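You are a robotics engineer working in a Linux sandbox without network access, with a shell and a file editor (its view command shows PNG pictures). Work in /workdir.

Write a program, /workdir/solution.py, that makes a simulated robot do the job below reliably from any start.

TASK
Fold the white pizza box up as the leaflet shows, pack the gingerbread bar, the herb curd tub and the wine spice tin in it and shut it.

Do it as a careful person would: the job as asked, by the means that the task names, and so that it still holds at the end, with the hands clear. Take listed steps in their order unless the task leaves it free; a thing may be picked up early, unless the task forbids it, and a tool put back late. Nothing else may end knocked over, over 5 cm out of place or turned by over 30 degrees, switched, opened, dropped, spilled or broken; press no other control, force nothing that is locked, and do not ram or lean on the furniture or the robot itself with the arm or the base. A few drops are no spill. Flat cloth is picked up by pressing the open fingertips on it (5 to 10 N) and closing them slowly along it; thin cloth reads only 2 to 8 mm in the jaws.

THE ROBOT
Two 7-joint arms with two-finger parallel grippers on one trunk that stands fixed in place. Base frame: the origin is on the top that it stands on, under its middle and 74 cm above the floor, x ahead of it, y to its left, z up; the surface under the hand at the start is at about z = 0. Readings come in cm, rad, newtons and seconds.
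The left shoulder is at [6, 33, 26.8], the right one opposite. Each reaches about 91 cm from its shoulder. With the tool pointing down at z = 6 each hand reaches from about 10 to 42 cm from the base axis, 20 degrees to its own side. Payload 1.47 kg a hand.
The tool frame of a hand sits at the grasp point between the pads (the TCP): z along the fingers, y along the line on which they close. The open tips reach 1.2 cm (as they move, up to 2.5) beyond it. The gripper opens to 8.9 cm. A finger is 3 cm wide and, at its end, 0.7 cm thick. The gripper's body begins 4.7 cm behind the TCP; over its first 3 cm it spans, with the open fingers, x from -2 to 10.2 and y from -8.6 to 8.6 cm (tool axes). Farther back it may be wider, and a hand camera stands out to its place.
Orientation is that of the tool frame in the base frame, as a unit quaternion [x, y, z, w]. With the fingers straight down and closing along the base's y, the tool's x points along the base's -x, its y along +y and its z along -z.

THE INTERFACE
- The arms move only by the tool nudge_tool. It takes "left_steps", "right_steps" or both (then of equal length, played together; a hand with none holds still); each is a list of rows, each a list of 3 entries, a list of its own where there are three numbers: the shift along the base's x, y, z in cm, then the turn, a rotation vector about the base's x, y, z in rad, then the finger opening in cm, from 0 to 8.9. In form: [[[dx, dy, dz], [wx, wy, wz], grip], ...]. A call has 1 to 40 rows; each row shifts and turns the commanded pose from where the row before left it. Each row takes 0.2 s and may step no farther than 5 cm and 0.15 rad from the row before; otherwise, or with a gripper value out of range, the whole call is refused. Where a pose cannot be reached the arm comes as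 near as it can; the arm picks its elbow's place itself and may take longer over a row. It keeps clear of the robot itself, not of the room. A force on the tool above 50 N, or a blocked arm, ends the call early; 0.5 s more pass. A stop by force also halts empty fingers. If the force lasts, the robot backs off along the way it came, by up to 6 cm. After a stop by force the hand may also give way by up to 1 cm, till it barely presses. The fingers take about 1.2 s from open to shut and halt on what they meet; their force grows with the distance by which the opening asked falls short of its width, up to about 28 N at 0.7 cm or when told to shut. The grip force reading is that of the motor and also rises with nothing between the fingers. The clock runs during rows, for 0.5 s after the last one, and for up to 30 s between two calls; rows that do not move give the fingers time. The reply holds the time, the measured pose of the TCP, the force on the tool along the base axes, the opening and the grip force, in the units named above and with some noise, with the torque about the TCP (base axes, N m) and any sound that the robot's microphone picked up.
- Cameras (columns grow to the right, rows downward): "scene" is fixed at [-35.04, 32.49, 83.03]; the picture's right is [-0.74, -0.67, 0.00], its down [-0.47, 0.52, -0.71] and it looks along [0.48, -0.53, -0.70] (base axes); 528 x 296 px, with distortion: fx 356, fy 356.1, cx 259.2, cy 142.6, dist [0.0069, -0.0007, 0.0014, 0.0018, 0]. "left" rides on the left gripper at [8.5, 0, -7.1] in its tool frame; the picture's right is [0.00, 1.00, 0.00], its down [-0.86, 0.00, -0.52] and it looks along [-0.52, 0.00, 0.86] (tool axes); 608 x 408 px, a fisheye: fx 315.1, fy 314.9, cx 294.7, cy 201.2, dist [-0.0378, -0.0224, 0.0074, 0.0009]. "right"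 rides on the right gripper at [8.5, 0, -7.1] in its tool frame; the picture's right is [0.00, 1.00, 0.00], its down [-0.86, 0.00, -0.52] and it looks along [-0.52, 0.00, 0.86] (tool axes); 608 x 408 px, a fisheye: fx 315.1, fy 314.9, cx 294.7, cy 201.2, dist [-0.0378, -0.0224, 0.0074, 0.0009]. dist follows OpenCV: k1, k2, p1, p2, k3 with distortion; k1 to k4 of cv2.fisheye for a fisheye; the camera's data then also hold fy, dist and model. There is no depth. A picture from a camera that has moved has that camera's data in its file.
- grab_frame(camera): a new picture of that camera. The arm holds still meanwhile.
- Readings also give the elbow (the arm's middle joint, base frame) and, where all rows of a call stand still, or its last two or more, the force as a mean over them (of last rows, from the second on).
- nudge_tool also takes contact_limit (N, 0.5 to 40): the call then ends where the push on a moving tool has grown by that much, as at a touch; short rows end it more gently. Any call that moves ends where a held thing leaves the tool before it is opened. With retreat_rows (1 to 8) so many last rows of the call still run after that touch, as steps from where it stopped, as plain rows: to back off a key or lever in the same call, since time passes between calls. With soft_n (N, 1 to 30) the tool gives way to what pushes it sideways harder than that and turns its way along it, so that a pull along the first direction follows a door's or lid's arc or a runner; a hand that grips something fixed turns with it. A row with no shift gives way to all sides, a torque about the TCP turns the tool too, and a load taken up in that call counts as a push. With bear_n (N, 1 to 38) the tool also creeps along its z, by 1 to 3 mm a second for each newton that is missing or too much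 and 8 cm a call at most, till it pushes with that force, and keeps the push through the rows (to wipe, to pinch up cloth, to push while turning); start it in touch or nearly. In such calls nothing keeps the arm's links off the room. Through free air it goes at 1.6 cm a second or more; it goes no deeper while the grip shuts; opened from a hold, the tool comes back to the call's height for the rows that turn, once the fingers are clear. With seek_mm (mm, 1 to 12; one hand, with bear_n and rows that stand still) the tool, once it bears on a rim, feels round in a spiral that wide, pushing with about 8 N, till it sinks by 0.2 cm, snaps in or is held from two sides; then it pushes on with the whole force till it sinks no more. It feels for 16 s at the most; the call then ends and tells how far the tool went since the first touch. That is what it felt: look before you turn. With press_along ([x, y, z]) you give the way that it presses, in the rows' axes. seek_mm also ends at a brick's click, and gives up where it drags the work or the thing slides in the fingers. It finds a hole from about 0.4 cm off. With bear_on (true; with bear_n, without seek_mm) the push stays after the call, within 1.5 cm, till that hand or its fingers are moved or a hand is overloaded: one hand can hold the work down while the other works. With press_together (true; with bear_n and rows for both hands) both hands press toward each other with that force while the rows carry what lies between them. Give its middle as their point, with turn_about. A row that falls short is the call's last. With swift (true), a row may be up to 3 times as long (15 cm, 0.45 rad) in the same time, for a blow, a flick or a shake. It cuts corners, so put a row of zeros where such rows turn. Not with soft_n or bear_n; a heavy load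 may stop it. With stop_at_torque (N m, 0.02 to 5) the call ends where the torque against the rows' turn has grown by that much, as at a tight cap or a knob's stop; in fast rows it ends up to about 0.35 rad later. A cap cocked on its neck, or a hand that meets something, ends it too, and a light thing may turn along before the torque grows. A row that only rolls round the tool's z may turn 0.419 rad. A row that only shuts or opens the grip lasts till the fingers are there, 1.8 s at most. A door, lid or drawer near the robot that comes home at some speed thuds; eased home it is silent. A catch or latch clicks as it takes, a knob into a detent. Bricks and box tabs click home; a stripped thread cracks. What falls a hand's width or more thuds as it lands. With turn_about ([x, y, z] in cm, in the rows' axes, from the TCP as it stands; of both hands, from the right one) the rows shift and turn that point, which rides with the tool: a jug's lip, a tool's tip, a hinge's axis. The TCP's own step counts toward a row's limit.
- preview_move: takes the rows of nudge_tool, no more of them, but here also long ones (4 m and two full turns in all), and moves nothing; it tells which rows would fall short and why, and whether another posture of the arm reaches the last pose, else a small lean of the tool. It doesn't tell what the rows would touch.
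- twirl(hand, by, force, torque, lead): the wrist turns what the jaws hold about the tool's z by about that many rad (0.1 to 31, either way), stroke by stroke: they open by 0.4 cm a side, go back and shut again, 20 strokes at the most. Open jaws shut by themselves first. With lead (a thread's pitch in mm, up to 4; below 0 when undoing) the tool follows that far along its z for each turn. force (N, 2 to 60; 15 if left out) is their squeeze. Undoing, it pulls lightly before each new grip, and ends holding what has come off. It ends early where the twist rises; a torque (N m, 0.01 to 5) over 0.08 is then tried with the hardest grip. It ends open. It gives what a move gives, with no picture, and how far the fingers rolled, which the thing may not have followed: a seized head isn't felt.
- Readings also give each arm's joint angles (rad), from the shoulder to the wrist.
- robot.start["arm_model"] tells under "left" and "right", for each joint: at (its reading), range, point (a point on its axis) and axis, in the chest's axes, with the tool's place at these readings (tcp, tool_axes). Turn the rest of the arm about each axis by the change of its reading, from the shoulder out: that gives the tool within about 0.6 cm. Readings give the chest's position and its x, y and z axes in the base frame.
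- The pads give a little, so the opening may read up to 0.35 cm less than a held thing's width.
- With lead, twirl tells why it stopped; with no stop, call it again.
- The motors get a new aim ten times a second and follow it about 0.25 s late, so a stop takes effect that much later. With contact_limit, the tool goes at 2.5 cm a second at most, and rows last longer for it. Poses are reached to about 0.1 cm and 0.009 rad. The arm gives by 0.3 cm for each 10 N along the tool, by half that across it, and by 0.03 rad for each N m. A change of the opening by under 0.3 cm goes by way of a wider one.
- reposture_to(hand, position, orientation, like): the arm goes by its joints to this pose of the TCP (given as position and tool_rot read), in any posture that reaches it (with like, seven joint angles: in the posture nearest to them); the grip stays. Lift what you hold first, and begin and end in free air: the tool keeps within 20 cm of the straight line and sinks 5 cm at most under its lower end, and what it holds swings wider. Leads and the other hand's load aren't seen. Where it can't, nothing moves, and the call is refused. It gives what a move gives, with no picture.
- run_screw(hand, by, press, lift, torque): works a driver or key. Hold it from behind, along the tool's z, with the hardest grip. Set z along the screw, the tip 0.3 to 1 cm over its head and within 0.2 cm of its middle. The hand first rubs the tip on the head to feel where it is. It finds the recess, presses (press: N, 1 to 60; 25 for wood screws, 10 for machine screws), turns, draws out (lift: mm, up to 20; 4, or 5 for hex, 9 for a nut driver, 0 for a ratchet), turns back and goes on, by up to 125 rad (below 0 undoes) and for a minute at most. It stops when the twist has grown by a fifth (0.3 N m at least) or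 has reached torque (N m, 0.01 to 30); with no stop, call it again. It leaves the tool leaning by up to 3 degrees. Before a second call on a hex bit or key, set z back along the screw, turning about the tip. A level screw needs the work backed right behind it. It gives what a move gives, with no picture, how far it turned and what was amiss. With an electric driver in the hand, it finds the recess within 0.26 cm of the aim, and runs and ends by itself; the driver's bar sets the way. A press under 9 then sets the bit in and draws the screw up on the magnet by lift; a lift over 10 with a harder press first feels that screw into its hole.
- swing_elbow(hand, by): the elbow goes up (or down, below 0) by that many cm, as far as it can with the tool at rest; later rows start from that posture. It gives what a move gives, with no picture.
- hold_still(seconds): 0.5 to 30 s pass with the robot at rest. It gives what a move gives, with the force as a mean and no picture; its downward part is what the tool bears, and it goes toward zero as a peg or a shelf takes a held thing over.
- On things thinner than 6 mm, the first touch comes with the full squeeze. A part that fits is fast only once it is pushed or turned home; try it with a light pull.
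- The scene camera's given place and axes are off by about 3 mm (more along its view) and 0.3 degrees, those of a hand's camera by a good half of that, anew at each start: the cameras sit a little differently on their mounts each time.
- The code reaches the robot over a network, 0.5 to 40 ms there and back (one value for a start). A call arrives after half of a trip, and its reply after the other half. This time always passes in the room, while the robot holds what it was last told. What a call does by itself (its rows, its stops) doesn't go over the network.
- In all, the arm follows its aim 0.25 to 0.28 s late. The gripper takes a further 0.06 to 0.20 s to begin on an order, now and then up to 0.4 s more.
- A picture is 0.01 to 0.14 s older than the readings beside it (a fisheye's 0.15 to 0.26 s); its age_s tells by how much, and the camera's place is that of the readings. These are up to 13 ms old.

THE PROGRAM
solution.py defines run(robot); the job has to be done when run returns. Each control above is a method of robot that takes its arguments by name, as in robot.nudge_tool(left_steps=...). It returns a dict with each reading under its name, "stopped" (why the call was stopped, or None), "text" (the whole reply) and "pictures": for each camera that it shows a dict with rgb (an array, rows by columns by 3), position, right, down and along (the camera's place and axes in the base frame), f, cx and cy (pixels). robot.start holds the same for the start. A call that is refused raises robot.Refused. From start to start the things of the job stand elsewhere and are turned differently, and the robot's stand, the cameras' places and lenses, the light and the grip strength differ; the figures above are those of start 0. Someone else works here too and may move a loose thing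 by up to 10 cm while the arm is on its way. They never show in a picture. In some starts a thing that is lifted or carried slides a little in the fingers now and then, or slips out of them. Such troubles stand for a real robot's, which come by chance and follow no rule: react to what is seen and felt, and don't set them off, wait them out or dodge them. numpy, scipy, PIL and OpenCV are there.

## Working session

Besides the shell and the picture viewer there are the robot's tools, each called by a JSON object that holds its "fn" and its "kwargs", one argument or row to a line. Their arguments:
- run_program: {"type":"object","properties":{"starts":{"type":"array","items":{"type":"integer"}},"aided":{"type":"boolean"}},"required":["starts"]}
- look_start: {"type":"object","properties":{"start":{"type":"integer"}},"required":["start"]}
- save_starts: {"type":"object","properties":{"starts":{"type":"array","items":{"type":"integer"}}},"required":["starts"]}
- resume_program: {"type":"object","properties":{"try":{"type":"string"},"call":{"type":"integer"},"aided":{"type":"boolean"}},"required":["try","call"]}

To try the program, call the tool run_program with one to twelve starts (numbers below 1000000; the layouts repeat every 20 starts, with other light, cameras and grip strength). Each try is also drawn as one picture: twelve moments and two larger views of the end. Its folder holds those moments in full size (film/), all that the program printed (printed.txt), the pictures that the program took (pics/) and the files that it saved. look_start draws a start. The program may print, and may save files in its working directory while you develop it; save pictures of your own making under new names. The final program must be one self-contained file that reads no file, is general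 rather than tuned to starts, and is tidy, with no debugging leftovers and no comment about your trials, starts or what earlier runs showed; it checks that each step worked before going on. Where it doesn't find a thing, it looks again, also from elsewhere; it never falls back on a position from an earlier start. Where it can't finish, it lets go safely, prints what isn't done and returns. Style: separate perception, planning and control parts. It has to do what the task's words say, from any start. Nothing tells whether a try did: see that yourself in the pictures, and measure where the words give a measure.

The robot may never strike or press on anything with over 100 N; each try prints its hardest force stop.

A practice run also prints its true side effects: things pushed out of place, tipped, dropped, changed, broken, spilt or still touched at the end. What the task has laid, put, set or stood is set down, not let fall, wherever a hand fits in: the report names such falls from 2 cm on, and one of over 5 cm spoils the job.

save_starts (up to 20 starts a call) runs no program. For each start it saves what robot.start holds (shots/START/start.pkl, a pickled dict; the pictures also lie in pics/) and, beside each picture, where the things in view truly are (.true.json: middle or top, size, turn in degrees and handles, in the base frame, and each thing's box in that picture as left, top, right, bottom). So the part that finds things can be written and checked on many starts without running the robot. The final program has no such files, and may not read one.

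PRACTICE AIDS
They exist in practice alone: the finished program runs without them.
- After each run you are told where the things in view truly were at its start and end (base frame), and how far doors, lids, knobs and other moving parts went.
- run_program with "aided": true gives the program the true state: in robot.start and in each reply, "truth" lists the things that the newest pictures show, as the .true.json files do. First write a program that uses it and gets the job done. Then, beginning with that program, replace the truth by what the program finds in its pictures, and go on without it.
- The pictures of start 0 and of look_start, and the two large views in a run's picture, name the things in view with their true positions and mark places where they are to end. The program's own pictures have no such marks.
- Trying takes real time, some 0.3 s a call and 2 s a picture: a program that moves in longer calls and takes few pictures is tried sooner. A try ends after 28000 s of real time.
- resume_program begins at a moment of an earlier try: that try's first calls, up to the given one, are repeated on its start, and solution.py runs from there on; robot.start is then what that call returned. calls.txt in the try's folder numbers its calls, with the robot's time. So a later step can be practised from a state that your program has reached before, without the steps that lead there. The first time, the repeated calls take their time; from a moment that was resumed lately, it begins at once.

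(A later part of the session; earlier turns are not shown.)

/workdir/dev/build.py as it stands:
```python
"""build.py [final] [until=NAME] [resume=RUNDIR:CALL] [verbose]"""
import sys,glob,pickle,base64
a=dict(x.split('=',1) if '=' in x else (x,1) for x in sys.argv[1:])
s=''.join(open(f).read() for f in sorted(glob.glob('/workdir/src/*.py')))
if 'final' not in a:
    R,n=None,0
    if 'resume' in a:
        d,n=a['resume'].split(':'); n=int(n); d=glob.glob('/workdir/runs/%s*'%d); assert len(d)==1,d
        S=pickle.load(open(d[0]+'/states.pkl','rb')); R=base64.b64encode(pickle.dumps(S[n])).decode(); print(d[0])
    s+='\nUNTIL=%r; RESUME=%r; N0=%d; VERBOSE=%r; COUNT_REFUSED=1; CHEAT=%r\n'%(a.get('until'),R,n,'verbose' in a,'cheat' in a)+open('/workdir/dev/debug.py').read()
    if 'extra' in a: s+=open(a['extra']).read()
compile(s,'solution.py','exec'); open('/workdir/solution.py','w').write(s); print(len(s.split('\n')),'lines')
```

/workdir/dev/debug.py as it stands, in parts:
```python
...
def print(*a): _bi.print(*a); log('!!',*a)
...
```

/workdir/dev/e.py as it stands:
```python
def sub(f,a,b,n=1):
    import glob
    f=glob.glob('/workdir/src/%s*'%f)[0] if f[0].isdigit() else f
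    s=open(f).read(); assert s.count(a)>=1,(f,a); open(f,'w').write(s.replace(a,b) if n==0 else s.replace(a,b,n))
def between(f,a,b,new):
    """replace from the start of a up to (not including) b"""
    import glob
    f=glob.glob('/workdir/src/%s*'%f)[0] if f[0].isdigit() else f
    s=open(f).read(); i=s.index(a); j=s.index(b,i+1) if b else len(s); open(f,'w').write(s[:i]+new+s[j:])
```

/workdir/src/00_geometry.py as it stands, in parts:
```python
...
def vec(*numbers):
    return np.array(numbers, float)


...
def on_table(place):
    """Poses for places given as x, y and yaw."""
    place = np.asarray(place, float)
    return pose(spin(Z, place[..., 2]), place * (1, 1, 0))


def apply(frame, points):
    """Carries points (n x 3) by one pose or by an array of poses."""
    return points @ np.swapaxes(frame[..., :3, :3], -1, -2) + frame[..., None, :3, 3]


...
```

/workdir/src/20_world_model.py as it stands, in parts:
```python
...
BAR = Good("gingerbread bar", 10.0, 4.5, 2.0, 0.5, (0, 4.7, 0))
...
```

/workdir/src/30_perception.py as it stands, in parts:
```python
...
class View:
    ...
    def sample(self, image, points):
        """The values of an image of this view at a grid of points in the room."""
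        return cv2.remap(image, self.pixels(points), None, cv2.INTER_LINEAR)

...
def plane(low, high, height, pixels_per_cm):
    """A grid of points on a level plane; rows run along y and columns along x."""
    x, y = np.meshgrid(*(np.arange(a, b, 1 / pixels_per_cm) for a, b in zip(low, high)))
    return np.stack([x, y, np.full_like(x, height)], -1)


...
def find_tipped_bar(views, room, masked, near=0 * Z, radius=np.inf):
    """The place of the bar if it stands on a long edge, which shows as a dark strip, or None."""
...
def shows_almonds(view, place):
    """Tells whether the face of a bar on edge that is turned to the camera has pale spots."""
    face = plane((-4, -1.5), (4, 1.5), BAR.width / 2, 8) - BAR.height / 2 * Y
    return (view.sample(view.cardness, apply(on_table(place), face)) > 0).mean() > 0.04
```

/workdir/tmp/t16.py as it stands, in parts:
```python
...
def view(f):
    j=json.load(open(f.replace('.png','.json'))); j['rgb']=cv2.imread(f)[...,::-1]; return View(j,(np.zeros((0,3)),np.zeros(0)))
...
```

```bash
cd /workdir; grep -n "def shows_almonds" -A32 src/30_perception.py; cat tmp/t16.py; grep -n "def lay_bar_flat" -A45 src/70_job.py
```

```text
345:def shows_almonds(view, place):
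346-    """Tells whether the face of a bar on edge that is turned to the camera has pale spots."""
347-    face = plane((-4, -1.5), (4, 1.5), BAR.width / 2, 8) - BAR.height / 2 * Y
348-    return (view.sample(view.cardness, apply(on_table(place), face)) > 0).mean() > 0.04
import sys,glob,json; src=''.join(open(f).read() for f in sorted(glob.glob('src/*.py')))
exec(src.replace("    if likeness.max() < 0.14:","    print('L %.2f'%likeness.max(),end=' ')\n    if likeness.max() < 0.14:").replace("    return vec(*place) + 180","    print('alm %.3f'%almonds,end=' ');return vec(*place) + 180"))
np.set_printoptions(precision=1,suppress=True)
def view(f):
    j=json.load(open(f.replace('.png','.json'))); j['rgb']=cv2.imread(f)[...,::-1]; return View(j,(np.zeros((0,3)),np.zeros(0)))
fs=sorted(glob.glob('runs/073_start118/pics/*.png'),key=lambda f:int(f.split('/')[-1].split('_')[0]))
room=Room([vec(6,33,27),vec(6,-33,27)]); room.table=find_table([view(f) for f in fs[:9]]); print(room.table)
k=[i for i,f in enumerate(fs) if '153_left' in f][0]

V=[view(f) for f in fs[k:k+3]]; w=World(room); room.leaflet=vec(45.4,-3.9,-84); w.loose={TUB:vec(28,43.2,0),TIN:vec(23.1,32.3,0)}
b=Box(vec(0,0,0),{**dict.fromkeys(PANELS,0),'left side':90,'left front ear':-40,'left back ear':-40}); w.box=find_box(V,room,b,w.clutter()); print(w.box.place)
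M=w.clutter()+w.box.solids(); ims=[]

for f,yaw in (('161_right',-73),('165_right',107)):
    v=view('runs/076_start118/pics/%s.png'%f); p=find_tipped_bar([v],room,M,vec(32.2,-40.6,yaw),4); print(p)
    if p is not None:
        face = plane((-4, -1.5), (4, 1.5), BAR.width / 2, 8) - BAR.height / 2 * Y; c=v.sample(v.cardness, apply(on_table(p), face)); print((c>0).mean(),(c>-.5).mean(),c.max())
174:    def lay_bar_flat(self, place):
175-        """Looks at a bar on edge from both sides, and pushes it over from that with the almonds."""
176-        for turn in (0, 180):
177-            cost, hand, ways = self.router.toppling(place + turn * Z)
178-            if cost > CLASH:
179-                continue
180-            self.pilot.make_way_for(hand, ways)
181-            self.pilot.go(hand, ways[0])
182-            views = self.lookout.snap([hand])
183-            seen = self.lookout.spot_tipped_bar(views, place + turn * Z, 4)
184-            if seen is not None and shows_almonds(views[0], seen):
185-                ways = [way.carried(on_table(seen)) for way in Topple.keys]
186-                self.hands.move({hand: ways}, step=0.5, contact_limit=10)
187-                self.lookout.spot_goods(self.lookout.view_from_above(area_round(*seen[:2])))
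188-                return
189-
190-    def stage(self, step, later, *toll):
191-        """Clears the goods away and slides the box until a step can be done, and gives its plan."""
192-        slides, hoped = 0, np.inf
193-        for _ in range(9):
194-            plan = self.stager.plan(step, later, slides == 0, *toll)
195-            if plan.cost > hoped and slides < 4:
196-                plan = self.stager.plan(step, later, True, *toll)
197-            if plan.cost > 2 * CLASH:
198-                break
199-            if plan.in_the_way:
200-                self.transfer(plan.in_the_way[0], partial(self.router.parking, needed=plan.balls))
201-            elif plan.slide:
202-                self.hover(plan.slide.cast, plan.slide.places[::2])
203-                self.work.slide(plan.slide)
204-                slides, hoped = slides + 1, min(plan.cost - plan.slide.cost + 3, CLASH)
205-            else:
206-                return plan
207-            self.look()
208-        raise Trouble("there is no room for it")
209-
210-    def hover(self, cast, places=None):
211-        """Takes the hands to their motions; a hand that has none keeps clear at all the places."""
212-        box = self.world.box
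213-        goals = {hand: motion.keys[0].carried(box.frame) for hand, motion in cast}
214-        if len(cast) == 2:
215-            self.pilot.go_both(goals)
216-        else:
217-            (hand, motion), = cast
218-            frames = on_table([box.place] if places is None else places)
219-            self.pilot.make_way_for(hand, [way.carried(frame) for frame in frames for way in motion.trail])
```

```bash
cd /workdir; sed -n 1,110p src/30_perception.py; sed -n 310,350p src/30_perception.py
```

```text
# ======================================================================================
# Perception
# ======================================================================================

class View:
    """One picture with its camera, and how much each pixel looks like card and not like wood."""

    def __init__(self, picture, balls):
        self.camera = picture
        self.eye = np.array(picture["position"], float)
        self.axes = np.array([picture["right"], picture["down"], picture["along"]], float)
        self.rgb = np.asarray(picture["rgb"], np.float32)
        self.open = ~self._covered(*balls)
        self.cardness = self._cardness(self.open & (self.rgb.max(-1) > 45))

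    def _cardness(self, usable):
        """+1 for card and -1 for wood, which is far redder than blue, and 0 for unknown."""
        red, blue = self.rgb[..., 0], self.rgb[..., 2]
        warmth = (red - blue) / (red + 1)
        card = np.median(np.r_[warmth[usable & (warmth < 0.33) & (red > 120)], 0.15])
        excess = red - blue - card * red
        wood = np.median(np.r_[excess[usable & (warmth > card + 0.25) & (excess > 20)], 80])
        return np.float32(usable * np.clip((0.47 - excess / wood) / 0.2, -1, 1))

    def pixels(self, points):
        x, y, z = np.moveaxis((points - self.eye) @ self.axes.T, -1, 0)
        k = self.camera["dist"]
        if self.camera["model"] == "fisheye":
            radius = np.hypot(x, y) + 1e-9
            angle = np.minimum(np.arctan2(radius, z), 1.5)
            scale = angle * np.polyval([*k[3::-1], 1], angle ** 2) / radius
            u, v = x * scale, y * scale
        else:
            u, v = (np.clip(part / np.maximum(z, 1e-3), -2, 2) for part in (x, y))
            square = u * u + v * v
            scale = np.polyval([k[4], k[1], k[0], 1], square)
            u, v = (u * scale + 2 * k[2] * u * v + k[3] * (square + 2 * u * u),
                    v * scale + 2 * k[3] * u * v + k[2] * (square + 2 * v * v))
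        return np.stack([self.camera["f"] * u + self.camera["cx"],
                         self.camera["fy"] * v + self.camera["cy"]], -1).astype(np.float32)

    def sample(self, image, points):
        """The values of an image of this view at a grid of points in the room."""
        return cv2.remap(image, self.pixels(points), None, cv2.INTER_LINEAR)

    def _covered(self, centres, radii):
        """The pixels in which one of these balls is seen."""
        mask = np.zeros(self.rgb.shape[:2], np.uint8)
        circle = np.array([heading(angle) for angle in range(0, 360, 20)])
        for centre, radius in zip(centres, radii):
            ray = centre - self.eye
            if length(ray) > 1.1 * radius and unit(ray) @ self.axes[2] > 0.1:
                spread = np.tan(np.arcsin(radius / length(ray)))
                rim = (spread * circle + Z) @ pointing(ray, self.axes[0]).T
                cv2.fillPoly(mask, [np.int32(self.pixels(self.eye + rim))], 1)
        return mask > 0


class Silhouette:
    """A view redrawn as a pinhole picture of a region, to weigh outlines of white things in it.

    Only pixels with the table behind them count, and none that show one of the masked solids.
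    """

    def __init__(self, view, room, region, pixels_per_cm, masked=()):
        middle = region.mean(0)
        self.eye, self.axes = view.eye, pointing(middle - view.eye, view.axes[0])
        self.focus = pixels_per_cm * length(middle - view.eye)
        self.area = pixels_per_cm ** -2
        self.corner = np.zeros(2)
        spots = np.clip(self._pixels(region), -1.5 * self.focus, 1.5 * self.focus)
        self.corner = spots.min(0)
        u, v = np.meshgrid(*(np.arange(a, b) for a, b in zip(self.corner, spots.max(0))))
        rays = np.stack([u, v, np.full_like(u, self.focus)], -1) @ self.axes.T
        ground = view.eye + rays * (view.eye[2] / np.maximum(-rays[..., 2:], 1e-3))
        self.weights = view.sample(view.cardness, view.eye + rays) * room.on_top(ground, 0.7)
        self.weights[cv2.dilate(self._drawn(masked), None, iterations=int(pixels_per_cm / 2)) > 0] = 0
        self.strict_weights = np.minimum(self.weights, 5 * self.weights)

    def _pixels(self, points):
        local = (points - self.eye) @ self.axes
        return self.focus * local[:, :2] / np.maximum(local[:, 2:], 1) - self.corner

    def _drawn(self, solids):
        mask = np.zeros(self.weights.shape, np.uint8)
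        for corners in solids:
            hull = cv2.convexHull(np.int32(np.round(8 * self._pixels(corners))))
            cv2.fillConvexPoly(mask, hull, 1, shift=3)
        return mask

    def agreement(self, solids, strict=False):
        """The area of card, less that of wood, within the outline of these solids (cm^2)."""
        mask = self._drawn(solids)
        weights = self.strict_weights if strict else self.weights
        return cv2.mean(weights, mask)[0] * cv2.countNonZero(mask) * self.area

    def wood_within(self, solids):
        """The share of the visible outline of these solids that shows wood."""
        inside = self.weights[self._drawn(solids) > 0]
        return (inside < -0.5).sum(), (np.abs(inside) > 0.5).sum()


class Edges:
    """The edges in a view, but for those on masked solids, to weigh the box's edges against."""

    def __init__(self, view, blur, masked=()):
        self.view = view
        hidden = np.uint8(~view.open)
def shade(view, points, masked):
    """For a grid of points, how much darker than the wood round them they show, and whether that tells."""
    telling = np.uint8(view.open)
    for corners in masked:
        cv2.fillConvexPoly(telling, cv2.convexHull(np.int32(view.pixels(around([corners], 2.5)))), 0)
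    red, cardness, telling = (view.sample(image, points) for image in (view.rgb[..., 0], view.cardness, telling))
    red = cv2.GaussianBlur(red, (0, 0), 0.7) + 10
    round_them = cv2.morphologyEx(red, cv2.MORPH_CLOSE, np.ones((17, 17)))
    return np.clip(1 - red / round_them, 0, 0.4) * (cardness < 0) * telling, telling


def find_tipped_bar(views, room, masked, near=0 * Z, radius=np.inf):
    """The place of the bar if it stands on a long edge, which shows as a dark strip, or None."""
    points = plane(*room.table, BAR.width / 2, 2)
    dark, seen = np.sum([shade(view, points, masked) for view in views], 0)
    free = room.on_top(points, 3) & (np.minimum(room.mast_gap(points), room.pedestal_gap(points)) > 3)
    dark = np.float32(free * dark / np.maximum(seen, len(views) / 2))
    x, y = np.meshgrid(*2 * [np.arange(-8, 8.5, 0.5)])

    def likeness_at(yaw):
        u, v = np.abs(x * cos(yaw) + y * sin(yaw)), np.abs(y * cos(yaw) - x * sin(yaw))
        parts = (u < 4.5) & (v < 1), (u < 4.5) & (v > 3.5) & (v < 5), (u > 6) & (u < 8) & (v < 1)
        strip, beside, ends = (cv2.filter2D(dark, -1, np.float32(part / part.sum())) for part in parts)
        return (strip - np.maximum(beside, ends)) * (length((points - near)[..., :2]) < radius)

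    likeness = np.max([likeness_at(yaw) for yaw in range(0, 180, 15)], 0)
    if likeness.max() < 0.14:
        return None
    middle = points.reshape(-1, 3)[likeness.argmax()]
    weights = np.maximum(dark - 0.15, 1e-6) * (length(points - middle) < 6.5)
    middle = np.average(points.reshape(-1, 3), 0, weights.ravel())
    yaw = np.angle((weights * ((points - middle) @ (1, 1j, 0)) ** 2).sum(), True) / 2
    return vec(*middle[:2], near[2] + wrap(2 * (yaw - near[2])) / 2)


def shows_almonds(view, place):
    """Tells whether the face of a bar on edge that is turned to the camera has pale spots."""
    face = plane((-4, -1.5), (4, 1.5), BAR.width / 2, 8) - BAR.height / 2 * Y
    return (view.sample(view.cardness, apply(on_table(place), face)) > 0).mean() > 0.04
```

```bash
cd /workdir; cat >> tmp/t16.py <<'E'
        g=v.sample(v.rgb[...,1],apply(on_table(p),face)); o=v.sample(np.uint8(v.open),apply(on_table(p),face))>0
        print('open',o.mean(),'green pct',np.percentile(g[o],[5,25,50,75,90,95,99]), 'c pct',np.percentile(c[o],[5,25,50,75,90,95,99]))
        face2=plane((-6,-3),(6,3),BAR.width/2,30)-BAR.height/2*Y
        ims.append(v.sample(v.rgb,apply(on_table(p),face2)))
        ims.append(cv2.resize(v.sample(v.rgb,apply(on_table(p),face)),ims[-1].shape[1::-1]))
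cv2.imwrite('tmp/a.png',np.uint8(np.vstack([np.hstack(ims[:2]),np.hstack(ims[2:])]))[...,::-1])
E
python3 tmp/t16.py
```

```text
(array([ -7., -62.]), array([62., 58.]))
[ 18.5  -7.5 175.5]
L 0.31 [ 32.6 -41.3 -81.6]
0.0 0.046223958333333336 0.0
open 1.0 green pct [23.2 28.9 33.6 42.6 49.3 54.  59.4] c pct [-1.  -1.  -1.  -0.9 -0.7 -0.5 -0.2]
L 0.30 [ 34.4 -40.8 107.5]
0.007161458333333333 0.212890625 0.3022575
open 1.0 green pct [22.5 31.8 39.9 54.4 65.9 79.  91.6] c pct [-1.  -1.  -1.  -0.6 -0.3 -0.2 -0.1]
```

View /workdir/tmp/a.png

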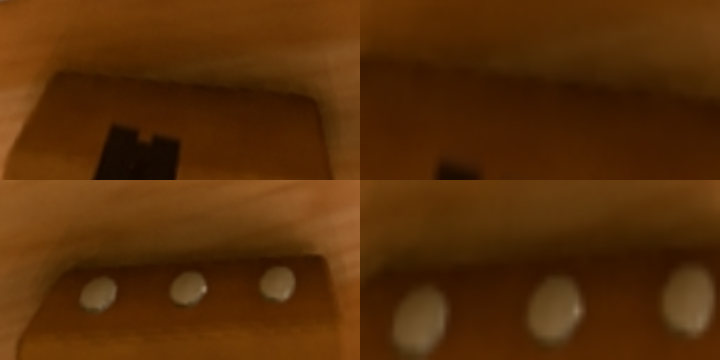

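```bash
cd /workdir; python3 - <<'E'
exec(open('dev/e.py').read())
sub('30',"""    return (view.sample(view.cardness, apply(on_table(place), face)) > 0).mean() > 0.04""","""    blue = view.sample(view.rgb[..., 2], apply(on_table(place), face))
    return (cv2.morphologyEx(blue, cv2.MORPH_TOPHAT, np.ones((17, 17))) > 14).mean() > 0.04""")
E
cat >> tmp/t16.py <<'E'
for f,yaw in (('161_right',-73),('165_right',107)):
    v=view('runs/076_start118/pics/%s.png'%f); p=find_tipped_bar([v],room,M,vec(32.2,-40.6,yaw),4)
    face = plane((-4, -1.5), (4, 1.5), BAR.width / 2, 8) - BAR.height / 2 * Y
    t=cv2.morphologyEx(v.sample(v.rgb[...,2],apply(on_table(p),face)), cv2.MORPH_TOPHAT, np.ones((17, 17))); print([float((t>k).mean().round(3)) for k in (6,10,14,20,30)], shows_almonds(v,p))
E
python3 tmp/t16.py | tail -2; python3 dev/build.py resume=073_start118:127 "until=lift the right side"
```

```text
L 0.31 [0.035, 0.005, 0.0, 0.0, 0.0] False
L 0.30 [0.334, 0.238, 0.164, 0.126, 0.089] True
/workdir/runs/073_start118
2905 lines
```

{"fn": "resume_program", "kwargs": {
  "try": "073_start118",
  "call": 127,
  "aided": true
}}

```text
start 118: the program ran to its end; ended at 296 s after 20 calls; force stops 0; side effects: none; picture: runs/077_start118/film.png
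truly, at the start (base frame, cm): white pizza box middle [20.0, 7.0, 0.2], turned 174.0 degrees; gingerbread bar middle [37.7, -39.9, 1.0], turned 103.0 degrees; white pizza box inside top [20.0, 6.9, 0.3], turned 174.0 degrees; herb curd tub middle [28.0, 43.2, 1.3], turned 167.0 degrees; wine spice tin middle [23.1, 32.3, 1.1], turned -30.0 degrees; leaflet middle [45.4, -3.9, 13.3], turned -84.0 degrees; white pizza box left side middle [30.6, 6.0, 0.2], turned to 0.0 degrees (shut 90.0, open 0.0); white pizza box left back ear middle [29.5, -4.9, 0.2], turned to 0.0 degrees (shut 90.0, open 0.0); white pizza box left front ear middle [31.6, 17.2, 0.2], turned to -0.0 degrees (shut 90.0, open 0.0); white pizza box left lid wing middle [27.4, -15.7, 0.2], turned to 0.0 degrees (shut 90.0, open 0.0); white pizza box back wall middle [19.0, -4.0, 0.2], turned to -0.0 degrees (shut 90.0, open 0.0); white pizza box front wall middle [21.1, 18.1, 0.2], turned to -0.0 degrees (shut 90.0, open 0.0); white pizza box inner wall middle [21.6, 23.5, 0.2], turned to 0.0 degrees (shut 90.0, open 0.0); white pizza box wall top middle [21.4, 20.8, 0.2], turned to -0.0 degrees (shut 90.0, open 0.0); white pizza box lid middle [17.9, -14.5, 0.2], turned to 0.0 degrees (shut 90.0, open 0.0)
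truly, at the end (base frame, cm): white pizza box middle [18.9, -7.3, 0.2], turned 176.0 degrees; gingerbread bar middle [30.4, -41.6, 1.0], turned 104.0 degrees; white pizza box inside top [18.8, -7.5, 0.3], turned 176.0 degrees; herb curd tub middle [28.0, 43.2, 1.3], turned 167.0 degrees; wine spice tin middle [23.1, 32.3, 1.1], turned -30.0 degrees; leaflet middle [45.4, -3.9, 13.3], turned -84.0 degrees; white pizza box left back ear middle [27.9, -18.3, 2.6], turned to -41.5 degrees (shut 90.0, open 0.0); white pizza box left side middle [26.9, -7.8, 2.6], turned to 92.7 degrees (shut 90.0, open 0.0); white pizza box left lid wing middle [26.9, -29.8, 0.2], turned to 0.0 degrees (shut 90.0, open 0.0); white pizza box left front ear middle [29.5, 2.5, 2.6], turned to -41.4 degrees (shut 90.0, open 0.0); white pizza box back wall middle [18.1, -18.3, 0.2], turned to 0.0 degrees (shut 90.0, open 0.0); white pizza box lid middle [17.3, -28.9, 0.2], turned to -0.0 degrees (shut 90.0, open 0.0); white pizza box lid flap middle [16.6, -38.9, 0.2], turned to 0.0 degrees (shut 90.0, open 0.0); white pizza box front wall middle [19.6, 3.8, 0.2], turned to 0.0 degrees (shut 90.0, open 0.0); white pizza box right back ear middle [7.6, -17.5, 0.2], turned to 0.1 degrees (shut 90.0, open 0.0); white pizza box wall top middle [19.8, 6.5, 0.2], turned to 0.4 degrees (shut 90.0, open 0.0)
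truly, parts that move: white pizza box left side turns from 90 (shut) to 0 (open) degrees: 0 at the start, 0 to 92.7 on the way, 92.7 at the end; white pizza box left back ear turns from 90 (shut) to 0 (open) degrees: 0 at the start, -41.5 to 0 on the way, -41.5 at the end; white pizza box left front ear turns from 90 (shut) to 0 (open) degrees: -0 at the start, -41.4 to -0 on the way, -41.4 at the end; white pizza box left lid wing turns from 90 (shut) to 0 (open) degrees: 0 at the start, 0 to 0 on the way, 0 at the end; white pizza box back wall turns from 90 (shut) to 0 (open) degrees: -0 at the start, -0 to -0 on the way, 0 at the end; white pizza box front wall turns from 90 (shut) to 0 (open) degrees: -0 at the start, -0 to -0 on the way, 0 at the end; white pizza box inner wall turns from 90 (shut) to 0 (open) degrees: 0 at the start, 0 to 0 on the way, -0 at the end; white pizza box wall top turns from 90 (shut) to 0 (open) degrees: -0 at the start, -0 to 0.4 on the way, 0.4 at the end
```

```bash
cd /workdir; python3 dev/build.py final; cp solution.py tmp/final_v2.py; awk 'length>120' solution.py | head; python3 -m pyflakes solution.py 2>&1 | head; python3 -c "import solution"
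```

```text
2757 lines
python3.13: No module named pyflakes
```

{"fn": "run_program", "kwargs": {
  "starts": [213,215,217,218,204,209,200,201,203,205,211,219]
}}

```text
start 213: the program ran to its end; ended at 1172 s after 671 calls; force stops 0; side effects: none; picture: runs/078_start213/film.png
truly, at the start (base frame, cm): white pizza box middle [19.1, 12.8, 0.2], turned -179.0 degrees; gingerbread bar middle [31.0, -40.8, 1.0], turned -171.0 degrees; white pizza box inside top [19.1, 12.7, 0.3], turned -179.0 degrees; herb curd tub middle [17.6, 39.6, 1.3], turned 80.0 degrees; wine spice tin middle [44.2, 27.9, 1.1], turned -83.0 degrees; leaflet middle [46.5, -6.1, 13.3], turned -85.0 degrees; white pizza box left back ear middle [29.9, 2.1, 0.2], turned to 0.0 degrees (shut 90.0, open 0.0); white pizza box left side middle [29.7, 13.1, 0.2], turned to 0.0 degrees (shut 90.0, open 0.0); white pizza box left front ear middle [29.4, 24.3, 0.2], turned to -0.0 degrees (shut 90.0, open 0.0); white pizza box left lid wing middle [29.2, -8.9, 0.2], turned to 0.0 degrees (shut 90.0, open 0.0); white pizza box back wall middle [19.4, 1.8, 0.2], turned to -0.0 degrees (shut 90.0, open 0.0); white pizza box inner wall middle [18.7, 29.3, 0.2], turned to 0.0 degrees (shut 90.0, open 0.0); white pizza box lid middle [19.7, -8.8, 0.2], turned to 0.0 degrees (shut 90.0, open 0.0); white pizza box wall top middle [18.7, 26.6, 0.2], turned to -0.0 degrees (shut 90.0, open 0.0); white pizza box front wall middle [18.8, 23.9, 0.2], turned to -0.0 degrees (shut 90.0, open 0.0); white pizza box lid flap middle [19.9, -18.9, 0.2], turned to 0.0 degrees (shut 90.0, open 0.0)
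truly, at the end (base frame, cm): white pizza box wall top middle [24.0, 17.1, 5.0], turned to 81.4 degrees (shut 90.0, open 0.0); white pizza box lid flap middle [24.1, 16.3, 3.2], turned to 88.4 degrees (shut 90.0, open 0.0); white pizza box front wall middle [24.0, 17.4, 2.6], turned to 89.5 degrees (shut 90.0, open 0.0); white pizza box inner wall middle [24.1, 16.7, 2.7], turned to 97.7 degrees (shut 90.0, open 0.0); white pizza box lid middle [24.8, 8.1, 5.0], turned to 91.3 degrees (shut 90.0, open 0.0); white pizza box back wall middle [25.5, 0.1, 2.6], turned to 88.0 degrees (shut 90.0, open 0.0); leaflet middle [46.5, -6.1, 13.3], turned -85.0 degrees; white pizza box right lid wing middle [17.1, 7.7, 3.2], turned to 87.6 degrees (shut 90.0, open 0.0); white pizza box left side middle [32.9, 9.5, 2.6], turned to 89.6 degrees (shut 90.0, open 0.0); white pizza box right side middle [16.6, 8.0, 2.6], turned to 89.1 degrees (shut 90.0, open 0.0)
truly, parts that move: white pizza box left back ear turns from 90 (shut) to 0 (open) degrees: 0 at the start, -78.3 to 162.9 on the way, 89.4 at the end; white pizza box left side turns from 90 (shut) to 0 (open) degrees: 0 at the start, 0 to 161 on the way, 89.6 at the end; white pizza box left front ear turns from 90 (shut) to 0 (open) degrees: -0 at the start, -78.3 to 164.7 on the way, 89.6 at the end; white pizza box left lid wing turns from 90 (shut) to 0 (open) degrees: 0 at the start, 0 to 124.4 on the way, 87.7 at the end; white pizza box back wall turns from 90 (shut) to 0 (open) degrees: -0 at the start, -2.7 to 90.5 on the way, 88 at the end; white pizza box inner wall turns from 90 (shut) to 0 (open) degrees: 0 at the start, 0 to 108.9 on the way, 97.7 at the end; white pizza box lid turns from 90 (shut) to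 0 (open) degrees: 0 at the start, -1.5 to 91.3 on the way, 91.3 at the end; white pizza box wall top turns from 90 (shut) to 0 (open) degrees: -0 at the start, -0 to 97.3 on the way, 81.4 at the end
Could not pack the gingerbread bar, as the fingers did not close on the gingerbread bar.

start 215: the program ran to its end; ended at 734 s after 369 calls; force stops 1, the hardest at 50 N; side effects: none; picture: runs/078_start215/film.png
truly, at the start (base frame, cm): white pizza box middle [12.1, -15.9, 0.2], turned -177.0 degrees; gingerbread bar middle [24.2, -55.0, 1.0], turned 142.0 degrees; white pizza box inside top [12.1, -16.1, 0.3], turned -177.0 degrees; herb curd tub middle [24.0, 20.5, 1.3], turned 103.0 degrees; wine spice tin middle [23.3, 12.0, 1.1], turned -163.0 degrees; leaflet middle [42.8, -24.2, 13.3], turned -85.0 degrees; white pizza box left front ear middle [22.0, -4.1, 0.2], turned to -0.0 degrees (shut 90.0, open 0.0); white pizza box left side middle [22.6, -15.3, 0.2], turned to 0.0 degrees (shut 90.0, open 0.0); white pizza box left lid wing middle [22.9, -37.2, 0.2], turned to 0.0 degrees (shut 90.0, open 0.0); white pizza box lid flap middle [13.9, -47.5, 0.2], turned to 0.0 degrees (shut 90.0, open 0.0); white pizza box left back ear middle [23.2, -26.3, 0.2], turned to 0.0 degrees (shut 90.0, open 0.0); white pizza box lid middle [13.3, -37.5, 0.2], turned to 0.0 degrees (shut 90.0, open 0.0); white pizza box front wall middle [11.4, -4.8, 0.2], turned to -0.0 degrees (shut 90.0, open 0.0); white pizza box wall top middle [11.3, -2.1, 0.2], turned to -0.0 degrees (shut 90.0, open 0.0); white pizza box inner wall middle [11.1, 0.6, 0.2], turned to 0.0 degrees (shut 90.0, open 0.0)
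truly, at the end (base frame, cm): white pizza box middle [26.2, 11.9, 0.2], turned 150.0 degrees; white pizza box inside top [26.1, 11.7, 0.3], turned 150.0 degrees; herb curd tub middle [47.9, 14.0, 1.3], turned 103.0 degrees; wine spice tin middle [47.8, 24.0, 1.1], turned -178.0 degrees; white pizza box front wall middle [31.6, 21.5, 0.2], turned to 0.0 degrees (shut 90.0, open 0.0); white pizza box left lid wing middle [23.6, -11.9, 0.2], turned to 0.0 degrees (shut 90.0, open 0.0); white pizza box wall top middle [33.0, 23.9, 0.2], turned to 0.4 degrees (shut 90.0, open 0.0); white pizza box lid middle [15.5, -6.9, 0.2], turned to -0.0 degrees (shut 90.0, open 0.0); white pizza box left back ear middle [29.9, -2.9, 0.2], turned to 0.1 degrees (shut 90.0, open 0.0); white pizza box back wall middle [20.7, 2.2, 0.2], turned to 0.0 degrees (shut 90.0, open 0.0); white pizza box right front ear middle [22.5, 26.8, 0.2], turned to 0.1 degrees (shut 90.0, open 0.0); white pizza box inner wall middle [34.3, 26.2, 0.2], turned to 0.1 degrees (shut 90.0, open 0.0); white pizza box right side middle [17.0, 17.1, 0.2], turned to 0.2 degrees (shut 90.0, open 0.0); leaflet middle [43.4, -24.3, 13.3], turned -87.0 degrees; white pizza box left front ear middle [40.9, 16.4, 0.2], turned to 0.0 degrees (shut 90.0, open 0.0); white pizza box left side middle [35.4, 6.6, 0.2], turned to 0.2 degrees (shut 90.0, open 0.0)
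truly, parts that move: white pizza box left front ear turns from 90 (shut) to 0 (open) degrees: -0 at the start, -0 to 0.1 on the way, 0 at the end; white pizza box left side turns from 90 (shut) to 0 (open) degrees: 0 at the start, 0 to 0.9 on the way, 0.2 at the end; white pizza box left lid wing turns from 90 (shut) to 0 (open) degrees: 0 at the start, 0 to 0 on the way, 0 at the end; white pizza box lid flap turns from 90 (shut) to 0 (open) degrees: 0 at the start, 0 to 0 on the way, -0 at the end; white pizza box left back ear turns from 90 (shut) to 0 (open) degrees: 0 at the start, 0 to 0.1 on the way, 0.1 at the end; white pizza box lid turns from 90 (shut) to 0 (open) degrees: 0 at the start, -0.1 to 0 on the way, -0 at the end; white pizza box front wall turns from 90 (shut) to 0 (open) degrees: -0 at the start, -0 to 0.1 on the way, 0 at the end; white pizza box wall top turns from 90 (shut) to 0 (open) degrees: -0 at the start, -0.2 to 0.4 on the way, 0.4 at the end
Could not lift the left side, as stopped in row 3 (left hand): the force on the tool passed its limit at 50 N (the readings are from after the stop); the commanded pose is now the measured one.
Stopped, as folding the left side does not succeed. Not done: folding the left side, folding the right side, folding the left front ear, folding the right front ear, folding the left back ear, folding the right back ear, rolling the front wall, folding the back wall, folding the flap, folding the left wing, folding the right wing, packing the gingerbread bar, packing the herb curd tub, packing the wine spice tin, tucking the lid in, pressing the lid shut.

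start 217: the program ran to its end; ended at 1071 s after 572 calls; force stops 2, the hardest at 55 N; side effects: none; picture: runs/078_start217/film.png
truly, at the start (base frame, cm): white pizza box middle [21.7, 3.0, 0.2], turned 161.0 degrees; gingerbread bar middle [20.9, -34.7, 1.0], turned -160.0 degrees; white pizza box inside top [21.6, 2.9, 0.3], turned 161.0 degrees; herb curd tub middle [20.2, 30.1, 1.3], turned -141.0 degrees; wine spice tin middle [36.3, 32.5, 1.1], turned 21.0 degrees; leaflet middle [47.4, -6.3, 13.3], turned -92.0 degrees; white pizza box left side middle [31.7, -0.3, 0.2], turned to 0.0 degrees (shut 90.0, open 0.0); white pizza box left back ear middle [28.1, -10.8, 0.2], turned to 0.0 degrees (shut 90.0, open 0.0); white pizza box left front ear middle [35.3, 10.3, 0.2], turned to -0.0 degrees (shut 90.0, open 0.0); white pizza box back wall middle [18.1, -7.4, 0.2], turned to -0.0 degrees (shut 90.0, open 0.0); white pizza box left lid wing middle [23.7, -20.8, 0.2], turned to 0.0 degrees (shut 90.0, open 0.0); white pizza box front wall middle [25.2, 13.5, 0.2], turned to -0.0 degrees (shut 90.0, open 0.0); white pizza box wall top middle [26.1, 16.1, 0.2], turned to -0.0 degrees (shut 90.0, open 0.0); white pizza box inner wall middle [27.0, 18.7, 0.2], turned to 0.0 degrees (shut 90.0, open 0.0); white pizza box lid middle [14.7, -17.4, 0.2], turned to 0.0 degrees (shut 90.0, open 0.0); white pizza box right side middle [11.6, 6.4, 0.2], turned to 0.0 degrees (shut 90.0, open 0.0)
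truly, at the end (base frame, cm): white pizza box middle [19.0, -4.9, 0.2], turned 150.0 degrees; gingerbread bar middle [30.0, -44.0, 1.0], turned -179.0 degrees; white pizza box inside top [18.9, -5.0, 0.3], turned 150.0 degrees; herb curd tub middle [38.0, 42.0, 1.3], turned -141.0 degrees; wine spice tin middle [36.3, 32.5, 1.1], turned 21.0 degrees; white pizza box left lid wing middle [16.1, -28.6, 0.2], turned to 0.0 degrees (shut 90.0, open 0.0); white pizza box left back ear middle [19.5, -15.3, 2.8], turned to 81.7 degrees (shut 90.0, open 0.0); white pizza box lid middle [8.0, -23.5, 0.2], turned to -0.0 degrees (shut 90.0, open 0.0); white pizza box lid flap middle [2.9, -32.2, 0.2], turned to 0.0 degrees (shut 90.0, open 0.0); white pizza box back wall middle [13.4, -14.4, 0.2], turned to 0.0 degrees (shut 90.0, open 0.0); white pizza box left side middle [26.2, -9.1, 2.6], turned to 84.3 degrees (shut 90.0, open 0.0); white pizza box right back ear middle [9.7, -9.5, 2.8], turned to 82.7 degrees (shut 90.0, open 0.0); white pizza box inner wall middle [25.1, 5.6, 4.7], turned to 70.8 degrees (shut 90.0, open 0.0); white pizza box right lid wing middle [-0.4, -19.0, 0.2], turned to 0.1 degrees (shut 90.0, open 0.0); white pizza box right front ear middle [18.6, 5.4, 2.8], turned to 82.2 degrees (shut 90.0, open 0.0)
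truly, parts that move: white pizza box left side turns from 90 (shut) to 0 (open) degrees: 0 at the start, 0 to 161.2 on the way, 84.3 at the end; white pizza box left back ear turns from 90 (shut) to 0 (open) degrees: 0 at the start, -78.9 to 160.6 on the way, 81.7 at the end; white pizza box left front ear turns from 90 (shut) to 0 (open) degrees: -0 at the start, -78.8 to 166.9 on the way, 75.3 at the end; white pizza box back wall turns from 90 (shut) to 0 (open) degrees: -0 at the start, -0.1 to 3.9 on the way, 0 at the end; white pizza box left lid wing turns from 90 (shut) to 0 (open) degrees: 0 at the start, 0 to 0 on the way, 0 at the end; white pizza box front wall turns from 90 (shut) to 0 (open) degrees: -0 at the start, -0.1 to 92.5 on the way, 24.8 at the end; white pizza box wall top turns from 90 (shut) to 0 (open) degrees: -0 at the start, -0.2 to 56.6 on the way, 27.5 at the end; white pizza box inner wall turns from 90 (shut) to 0 (open) degrees: 0 at the start, 0 to 126.2 on the way, 70.8 at the end
Could not roll the front wall into its slots, as stopped in row 14 (left hand): the force on the tool changed by as much as was asked; the commanded pose now lies on the row's line, as far along as the tool got.
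Could not roll the front wall into its slots, as stopped in row 5 (right hand): the force on the tool passed its limit at 55 N (the readings are from after the stop); the commanded pose is now the measured one.
Could not roll the front wall into its slots, as stopped in row 5 (right hand): the force on the tool passed its limit at 51 N (the readings are from after the stop); the commanded pose is now the measured one.
Stopped, as rolling the front wall does not succeed. Not done: rolling the front wall, folding the back wall, folding the flap, folding the left wing, folding the right wing, packing the gingerbread bar, packing the herb curd tub, packing the wine spice tin, tucking the lid in, pressing the lid shut.

start 218: the program ran to its end; ended at 1323 s after 755 calls; force stops 0; side effects: none; picture: runs/078_start218/film.png
truly, at the start (base frame, cm): white pizza box middle [20.0, 7.0, 0.2], turned 174.0 degrees; gingerbread bar middle [37.8, -39.9, 1.0], turned 103.0 degrees; white pizza box inside top [20.0, 6.9, 0.3], turned 174.0 degrees; herb curd tub middle [28.0, 43.2, 1.3], turned 167.0 degrees; wine spice tin middle [23.1, 32.3, 1.1], turned -30.0 degrees; leaflet middle [45.4, -3.9, 13.3], turned -84.0 degrees; white pizza box left back ear middle [29.5, -4.9, 0.2], turned to 0.0 degrees (shut 90.0, open 0.0); white pizza box left side middle [30.6, 6.0, 0.2], turned to 0.0 degrees (shut 90.0, open 0.0); white pizza box left lid wing middle [27.4, -15.7, 0.2], turned to 0.0 degrees (shut 90.0, open 0.0); white pizza box back wall middle [19.0, -4.0, 0.2], turned to -0.0 degrees (shut 90.0, open 0.0); white pizza box left front ear middle [31.6, 17.2, 0.2], turned to -0.0 degrees (shut 90.0, open 0.0); white pizza box lid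 middle [18.0, -14.5, 0.2], turned to 0.0 degrees (shut 90.0, open 0.0); white pizza box inner wall middle [21.6, 23.5, 0.2], turned to 0.0 degrees (shut 90.0, open 0.0); white pizza box front wall middle [21.1, 18.1, 0.2], turned to -0.0 degrees (shut 90.0, open 0.0); white pizza box wall top middle [21.4, 20.8, 0.2], turned to -0.0 degrees (shut 90.0, open 0.0); white pizza box lid flap middle [17.0, -24.5, 0.2], turned to 0.0 degrees (shut 90.0, open 0.0)
truly, at the end (base frame, cm): white pizza box wall top middle [22.2, 13.5, 5.0], turned to 84.6 degrees (shut 90.0, open 0.0); white pizza box lid flap middle [22.2, 12.7, 3.2], turned to 88.6 degrees (shut 90.0, open 0.0); white pizza box front wall middle [22.2, 13.8, 2.6], turned to 89.4 degrees (shut 90.0, open 0.0); white pizza box back wall middle [22.0, -3.6, 2.6], turned to 88.3 degrees (shut 90.0, open 0.0); leaflet middle [45.4, -3.9, 13.3], turned -84.0 degrees; white pizza box inner wall middle [22.2, 13.1, 2.7], turned to 94.5 degrees (shut 90.0, open 0.0); white pizza box lid middle [22.1, 4.5, 5.0], turned to 91.1 degrees (shut 90.0, open 0.0); white pizza box left side middle [30.3, 5.0, 2.6], turned to 89.4 degrees (shut 90.0, open 0.0); white pizza box right lid wing middle [14.4, 4.9, 3.2], turned to 87.6 degrees (shut 90.0, open 0.0); white pizza box right side middle [13.9, 5.2, 2.6], turned to 89.1 degrees (shut 90.0, open 0.0)
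truly, parts that move: white pizza box left back ear turns from 90 (shut) to 0 (open) degrees: 0 at the start, -78.5 to 160.6 on the way, 89.5 at the end; white pizza box left side turns from 90 (shut) to 0 (open) degrees: 0 at the start, 0 to 161 on the way, 89.4 at the end; white pizza box left lid wing turns from 90 (shut) to 0 (open) degrees: 0 at the start, 0 to 124.1 on the way, 87.6 at the end; white pizza box back wall turns from 90 (shut) to 0 (open) degrees: -0 at the start, -2.7 to 90.5 on the way, 88.3 at the end; white pizza box left front ear turns from 90 (shut) to 0 (open) degrees: -0 at the start, -78.5 to 164.9 on the way, 89.6 at the end; white pizza box lid turns from 90 (shut) to 0 (open) degrees: 0 at the start, -1.5 to 91.1 on the way, 91.1 at the end; white pizza box inner wall turns from 90 (shut) to 0 (open) degrees: 0 at the start, 0 to 109.4 on the way, 94.5 at the end; white pizza box front wall turns from 90 (shut) to 0 (open) degrees: -0 at the start, -0 to 90.6 on the way, 89.4 at the end
Could not pack the wine spice tin, as the wine spice tin has been moved.
Could not pack the wine spice tin, as the load slipped out of the fingers.
Could not pack the wine spice tin, as the load slipped out of the fingers.

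start 204: the program ran to its end; ended at 1207 s after 663 calls; force stops 0; side effects: none; picture: runs/078_start204/film.png
truly, at the start (base frame, cm): white pizza box middle [13.2, -13.2, 0.2], turned 178.0 degrees; gingerbread bar middle [29.8, -64.7, 1.0], turned 64.0 degrees; white pizza box inside top [13.1, -13.4, 0.3], turned 178.0 degrees; herb curd tub middle [1.7, 12.2, 1.3], turned -158.0 degrees; leaflet middle [43.6, -30.7, 13.3], turned -108.0 degrees; white pizza box left front ear middle [24.1, -2.3, 0.2], turned to -0.0 degrees (shut 90.0, open 0.0); white pizza box left side middle [23.7, -13.6, 0.2], turned to 0.0 degrees (shut 90.0, open 0.0); white pizza box left lid wing middle [21.9, -35.5, 0.2], turned to 0.0 degrees (shut 90.0, open 0.0); white pizza box left back ear middle [23.3, -24.6, 0.2], turned to 0.0 degrees (shut 90.0, open 0.0); white pizza box wall top middle [13.6, 0.6, 0.2], turned to -0.0 degrees (shut 90.0, open 0.0); white pizza box front wall middle [13.5, -2.1, 0.2], turned to -0.0 degrees (shut 90.0, open 0.0); white pizza box inner wall middle [13.7, 3.3, 0.2], turned to 0.0 degrees (shut 90.0, open 0.0); white pizza box lid flap middle [12.0, -44.9, 0.2], turned to 0.0 degrees (shut 90.0, open 0.0); white pizza box lid middle [12.4, -34.8, 0.2], turned to 0.0 degrees (shut 90.0, open 0.0)
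truly, at the end (base frame, cm): white pizza box inside top [33.4, 15.9, 0.3], turned -88.0 degrees; white pizza box right lid wing middle [33.8, 8.1, 3.2], turned to 87.6 degrees (shut 90.0, open 0.0); white pizza box lid middle [33.9, 15.9, 5.1], turned to 90.8 degrees (shut 90.0, open 0.0); white pizza box left lid wing middle [33.3, 23.7, 3.2], turned to 87.8 degrees (shut 90.0, open 0.0); white pizza box right side middle [33.5, 7.7, 2.6], turned to 89.1 degrees (shut 90.0, open 0.0); white pizza box left side middle [33.0, 24.0, 2.6], turned to 89.8 degrees (shut 90.0, open 0.0); white pizza box wall top middle [24.9, 15.6, 5.0], turned to 82.5 degrees (shut 90.0, open 0.0); white pizza box lid flap middle [25.7, 15.6, 3.2], turned to 88.9 degrees (shut 90.0, open 0.0); white pizza box inner wall middle [25.3, 15.6, 2.7], turned to 96.6 degrees (shut 90.0, open 0.0); white pizza box back wall middle [42.0, 16.2, 2.6], turned to 88.3 degrees (shut 90.0, open 0.0); white pizza box front wall middle [24.5, 15.6, 2.6], turned to 89.4 degrees (shut 90.0, open 0.0)
truly, parts that move: white pizza box left front ear turns from 90 (shut) to 0 (open) degrees: -0 at the start, -78.9 to 162.2 on the way, 89.6 at the end; white pizza box left side turns from 90 (shut) to 0 (open) degrees: 0 at the start, 0 to 161.1 on the way, 89.8 at the end; white pizza box left lid wing turns from 90 (shut) to 0 (open) degrees: 0 at the start, 0 to 124.3 on the way, 87.8 at the end; white pizza box left back ear turns from 90 (shut) to 0 (open) degrees: 0 at the start, -78.9 to 163 on the way, 89.4 at the end; white pizza box wall top turns from 90 (shut) to 0 (open) degrees: -0 at the start, -0.1 to 97 on the way, 82.5 at the end; white pizza box front wall turns from 90 (shut) to 0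 (open) degrees: -0 at the start, -0 to 90 on the way, 89.4 at the end; white pizza box inner wall turns from 90 (shut) to 0 (open) degrees: 0 at the start, -0.2 to 105.7 on the way, 96.6 at the end; white pizza box lid flap turns from 90 (shut) to 0 (open) degrees: 0 at the start, -9.6 to 133.2 on the way, 88.9 at the end
Could not pack the gingerbread bar, as the load slipped out of the fingers.

start 209: the program ran to its end; ended at 1305 s after 736 calls; force stops 1, the hardest at 50 N; side effects: none; picture: runs/078_start209/film.png
truly, at the start (base frame, cm): white pizza box middle [15.9, -10.3, 0.2], turned -173.0 degrees; gingerbread bar middle [3.0, -48.8, 1.0], turned -140.0 degrees; white pizza box inside top [15.9, -10.5, 0.3], turned -173.0 degrees; herb curd tub middle [0.4, 10.0, 1.3], turned 58.0 degrees; wine spice tin middle [19.6, 19.0, 1.1], turned 92.0 degrees; leaflet middle [42.3, -13.8, 13.3], turned -92.0 degrees; white pizza box lid flap middle [20.0, -41.7, 0.2], turned to 0.0 degrees (shut 90.0, open 0.0); white pizza box left side middle [26.3, -8.9, 0.2], turned to 0.0 degrees (shut 90.0, open 0.0); white pizza box left front ear middle [24.9, 2.2, 0.2], turned to -0.0 degrees (shut 90.0, open 0.0); white pizza box left lid wing middle [28.2, -30.8, 0.2], turned to 0.0 degrees (shut 90.0, open 0.0); white pizza box left back ear middle [27.8, -19.8, 0.2], turned to 0.0 degrees (shut 90.0, open 0.0); white pizza box lid middle [18.7, -31.7, 0.2], turned to 0.0 degrees (shut 90.0, open 0.0)
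truly, at the end (base frame, cm): white pizza box inside top [30.9, 31.6, 0.3], turned -146.0 degrees; white pizza box wall top middle [26.1, 38.6, 5.0], turned to 82.6 degrees (shut 90.0, open 0.0); white pizza box lid flap middle [26.5, 38.1, 3.1], turned to 91.0 degrees (shut 90.0, open 0.0); white pizza box front wall middle [25.9, 38.9, 2.6], turned to 89.4 degrees (shut 90.0, open 0.0); white pizza box inner wall middle [26.3, 38.3, 2.7], turned to 96.5 degrees (shut 90.0, open 0.0); white pizza box right lid wing middle [24.4, 27.3, 3.2], turned to 87.7 degrees (shut 90.0, open 0.0); white pizza box lid middle [31.0, 31.3, 5.0], turned to 89.2 degrees (shut 90.0, open 0.0); white pizza box right side middle [24.0, 27.1, 2.6], turned to 89.5 degrees (shut 90.0, open 0.0); white pizza box back wall middle [35.6, 24.6, 2.6], turned to 90.3 degrees (shut 90.0, open 0.0); white pizza box left lid wing middle [37.3, 36.0, 3.2], turned to 87.7 degrees (shut 90.0, open 0.0); white pizza box left side middle [37.6, 36.3, 2.6], turned to 89.6 degrees (shut 90.0, open 0.0); leaflet middle [42.3, -13.8, 13.3], turned -92.0 degrees
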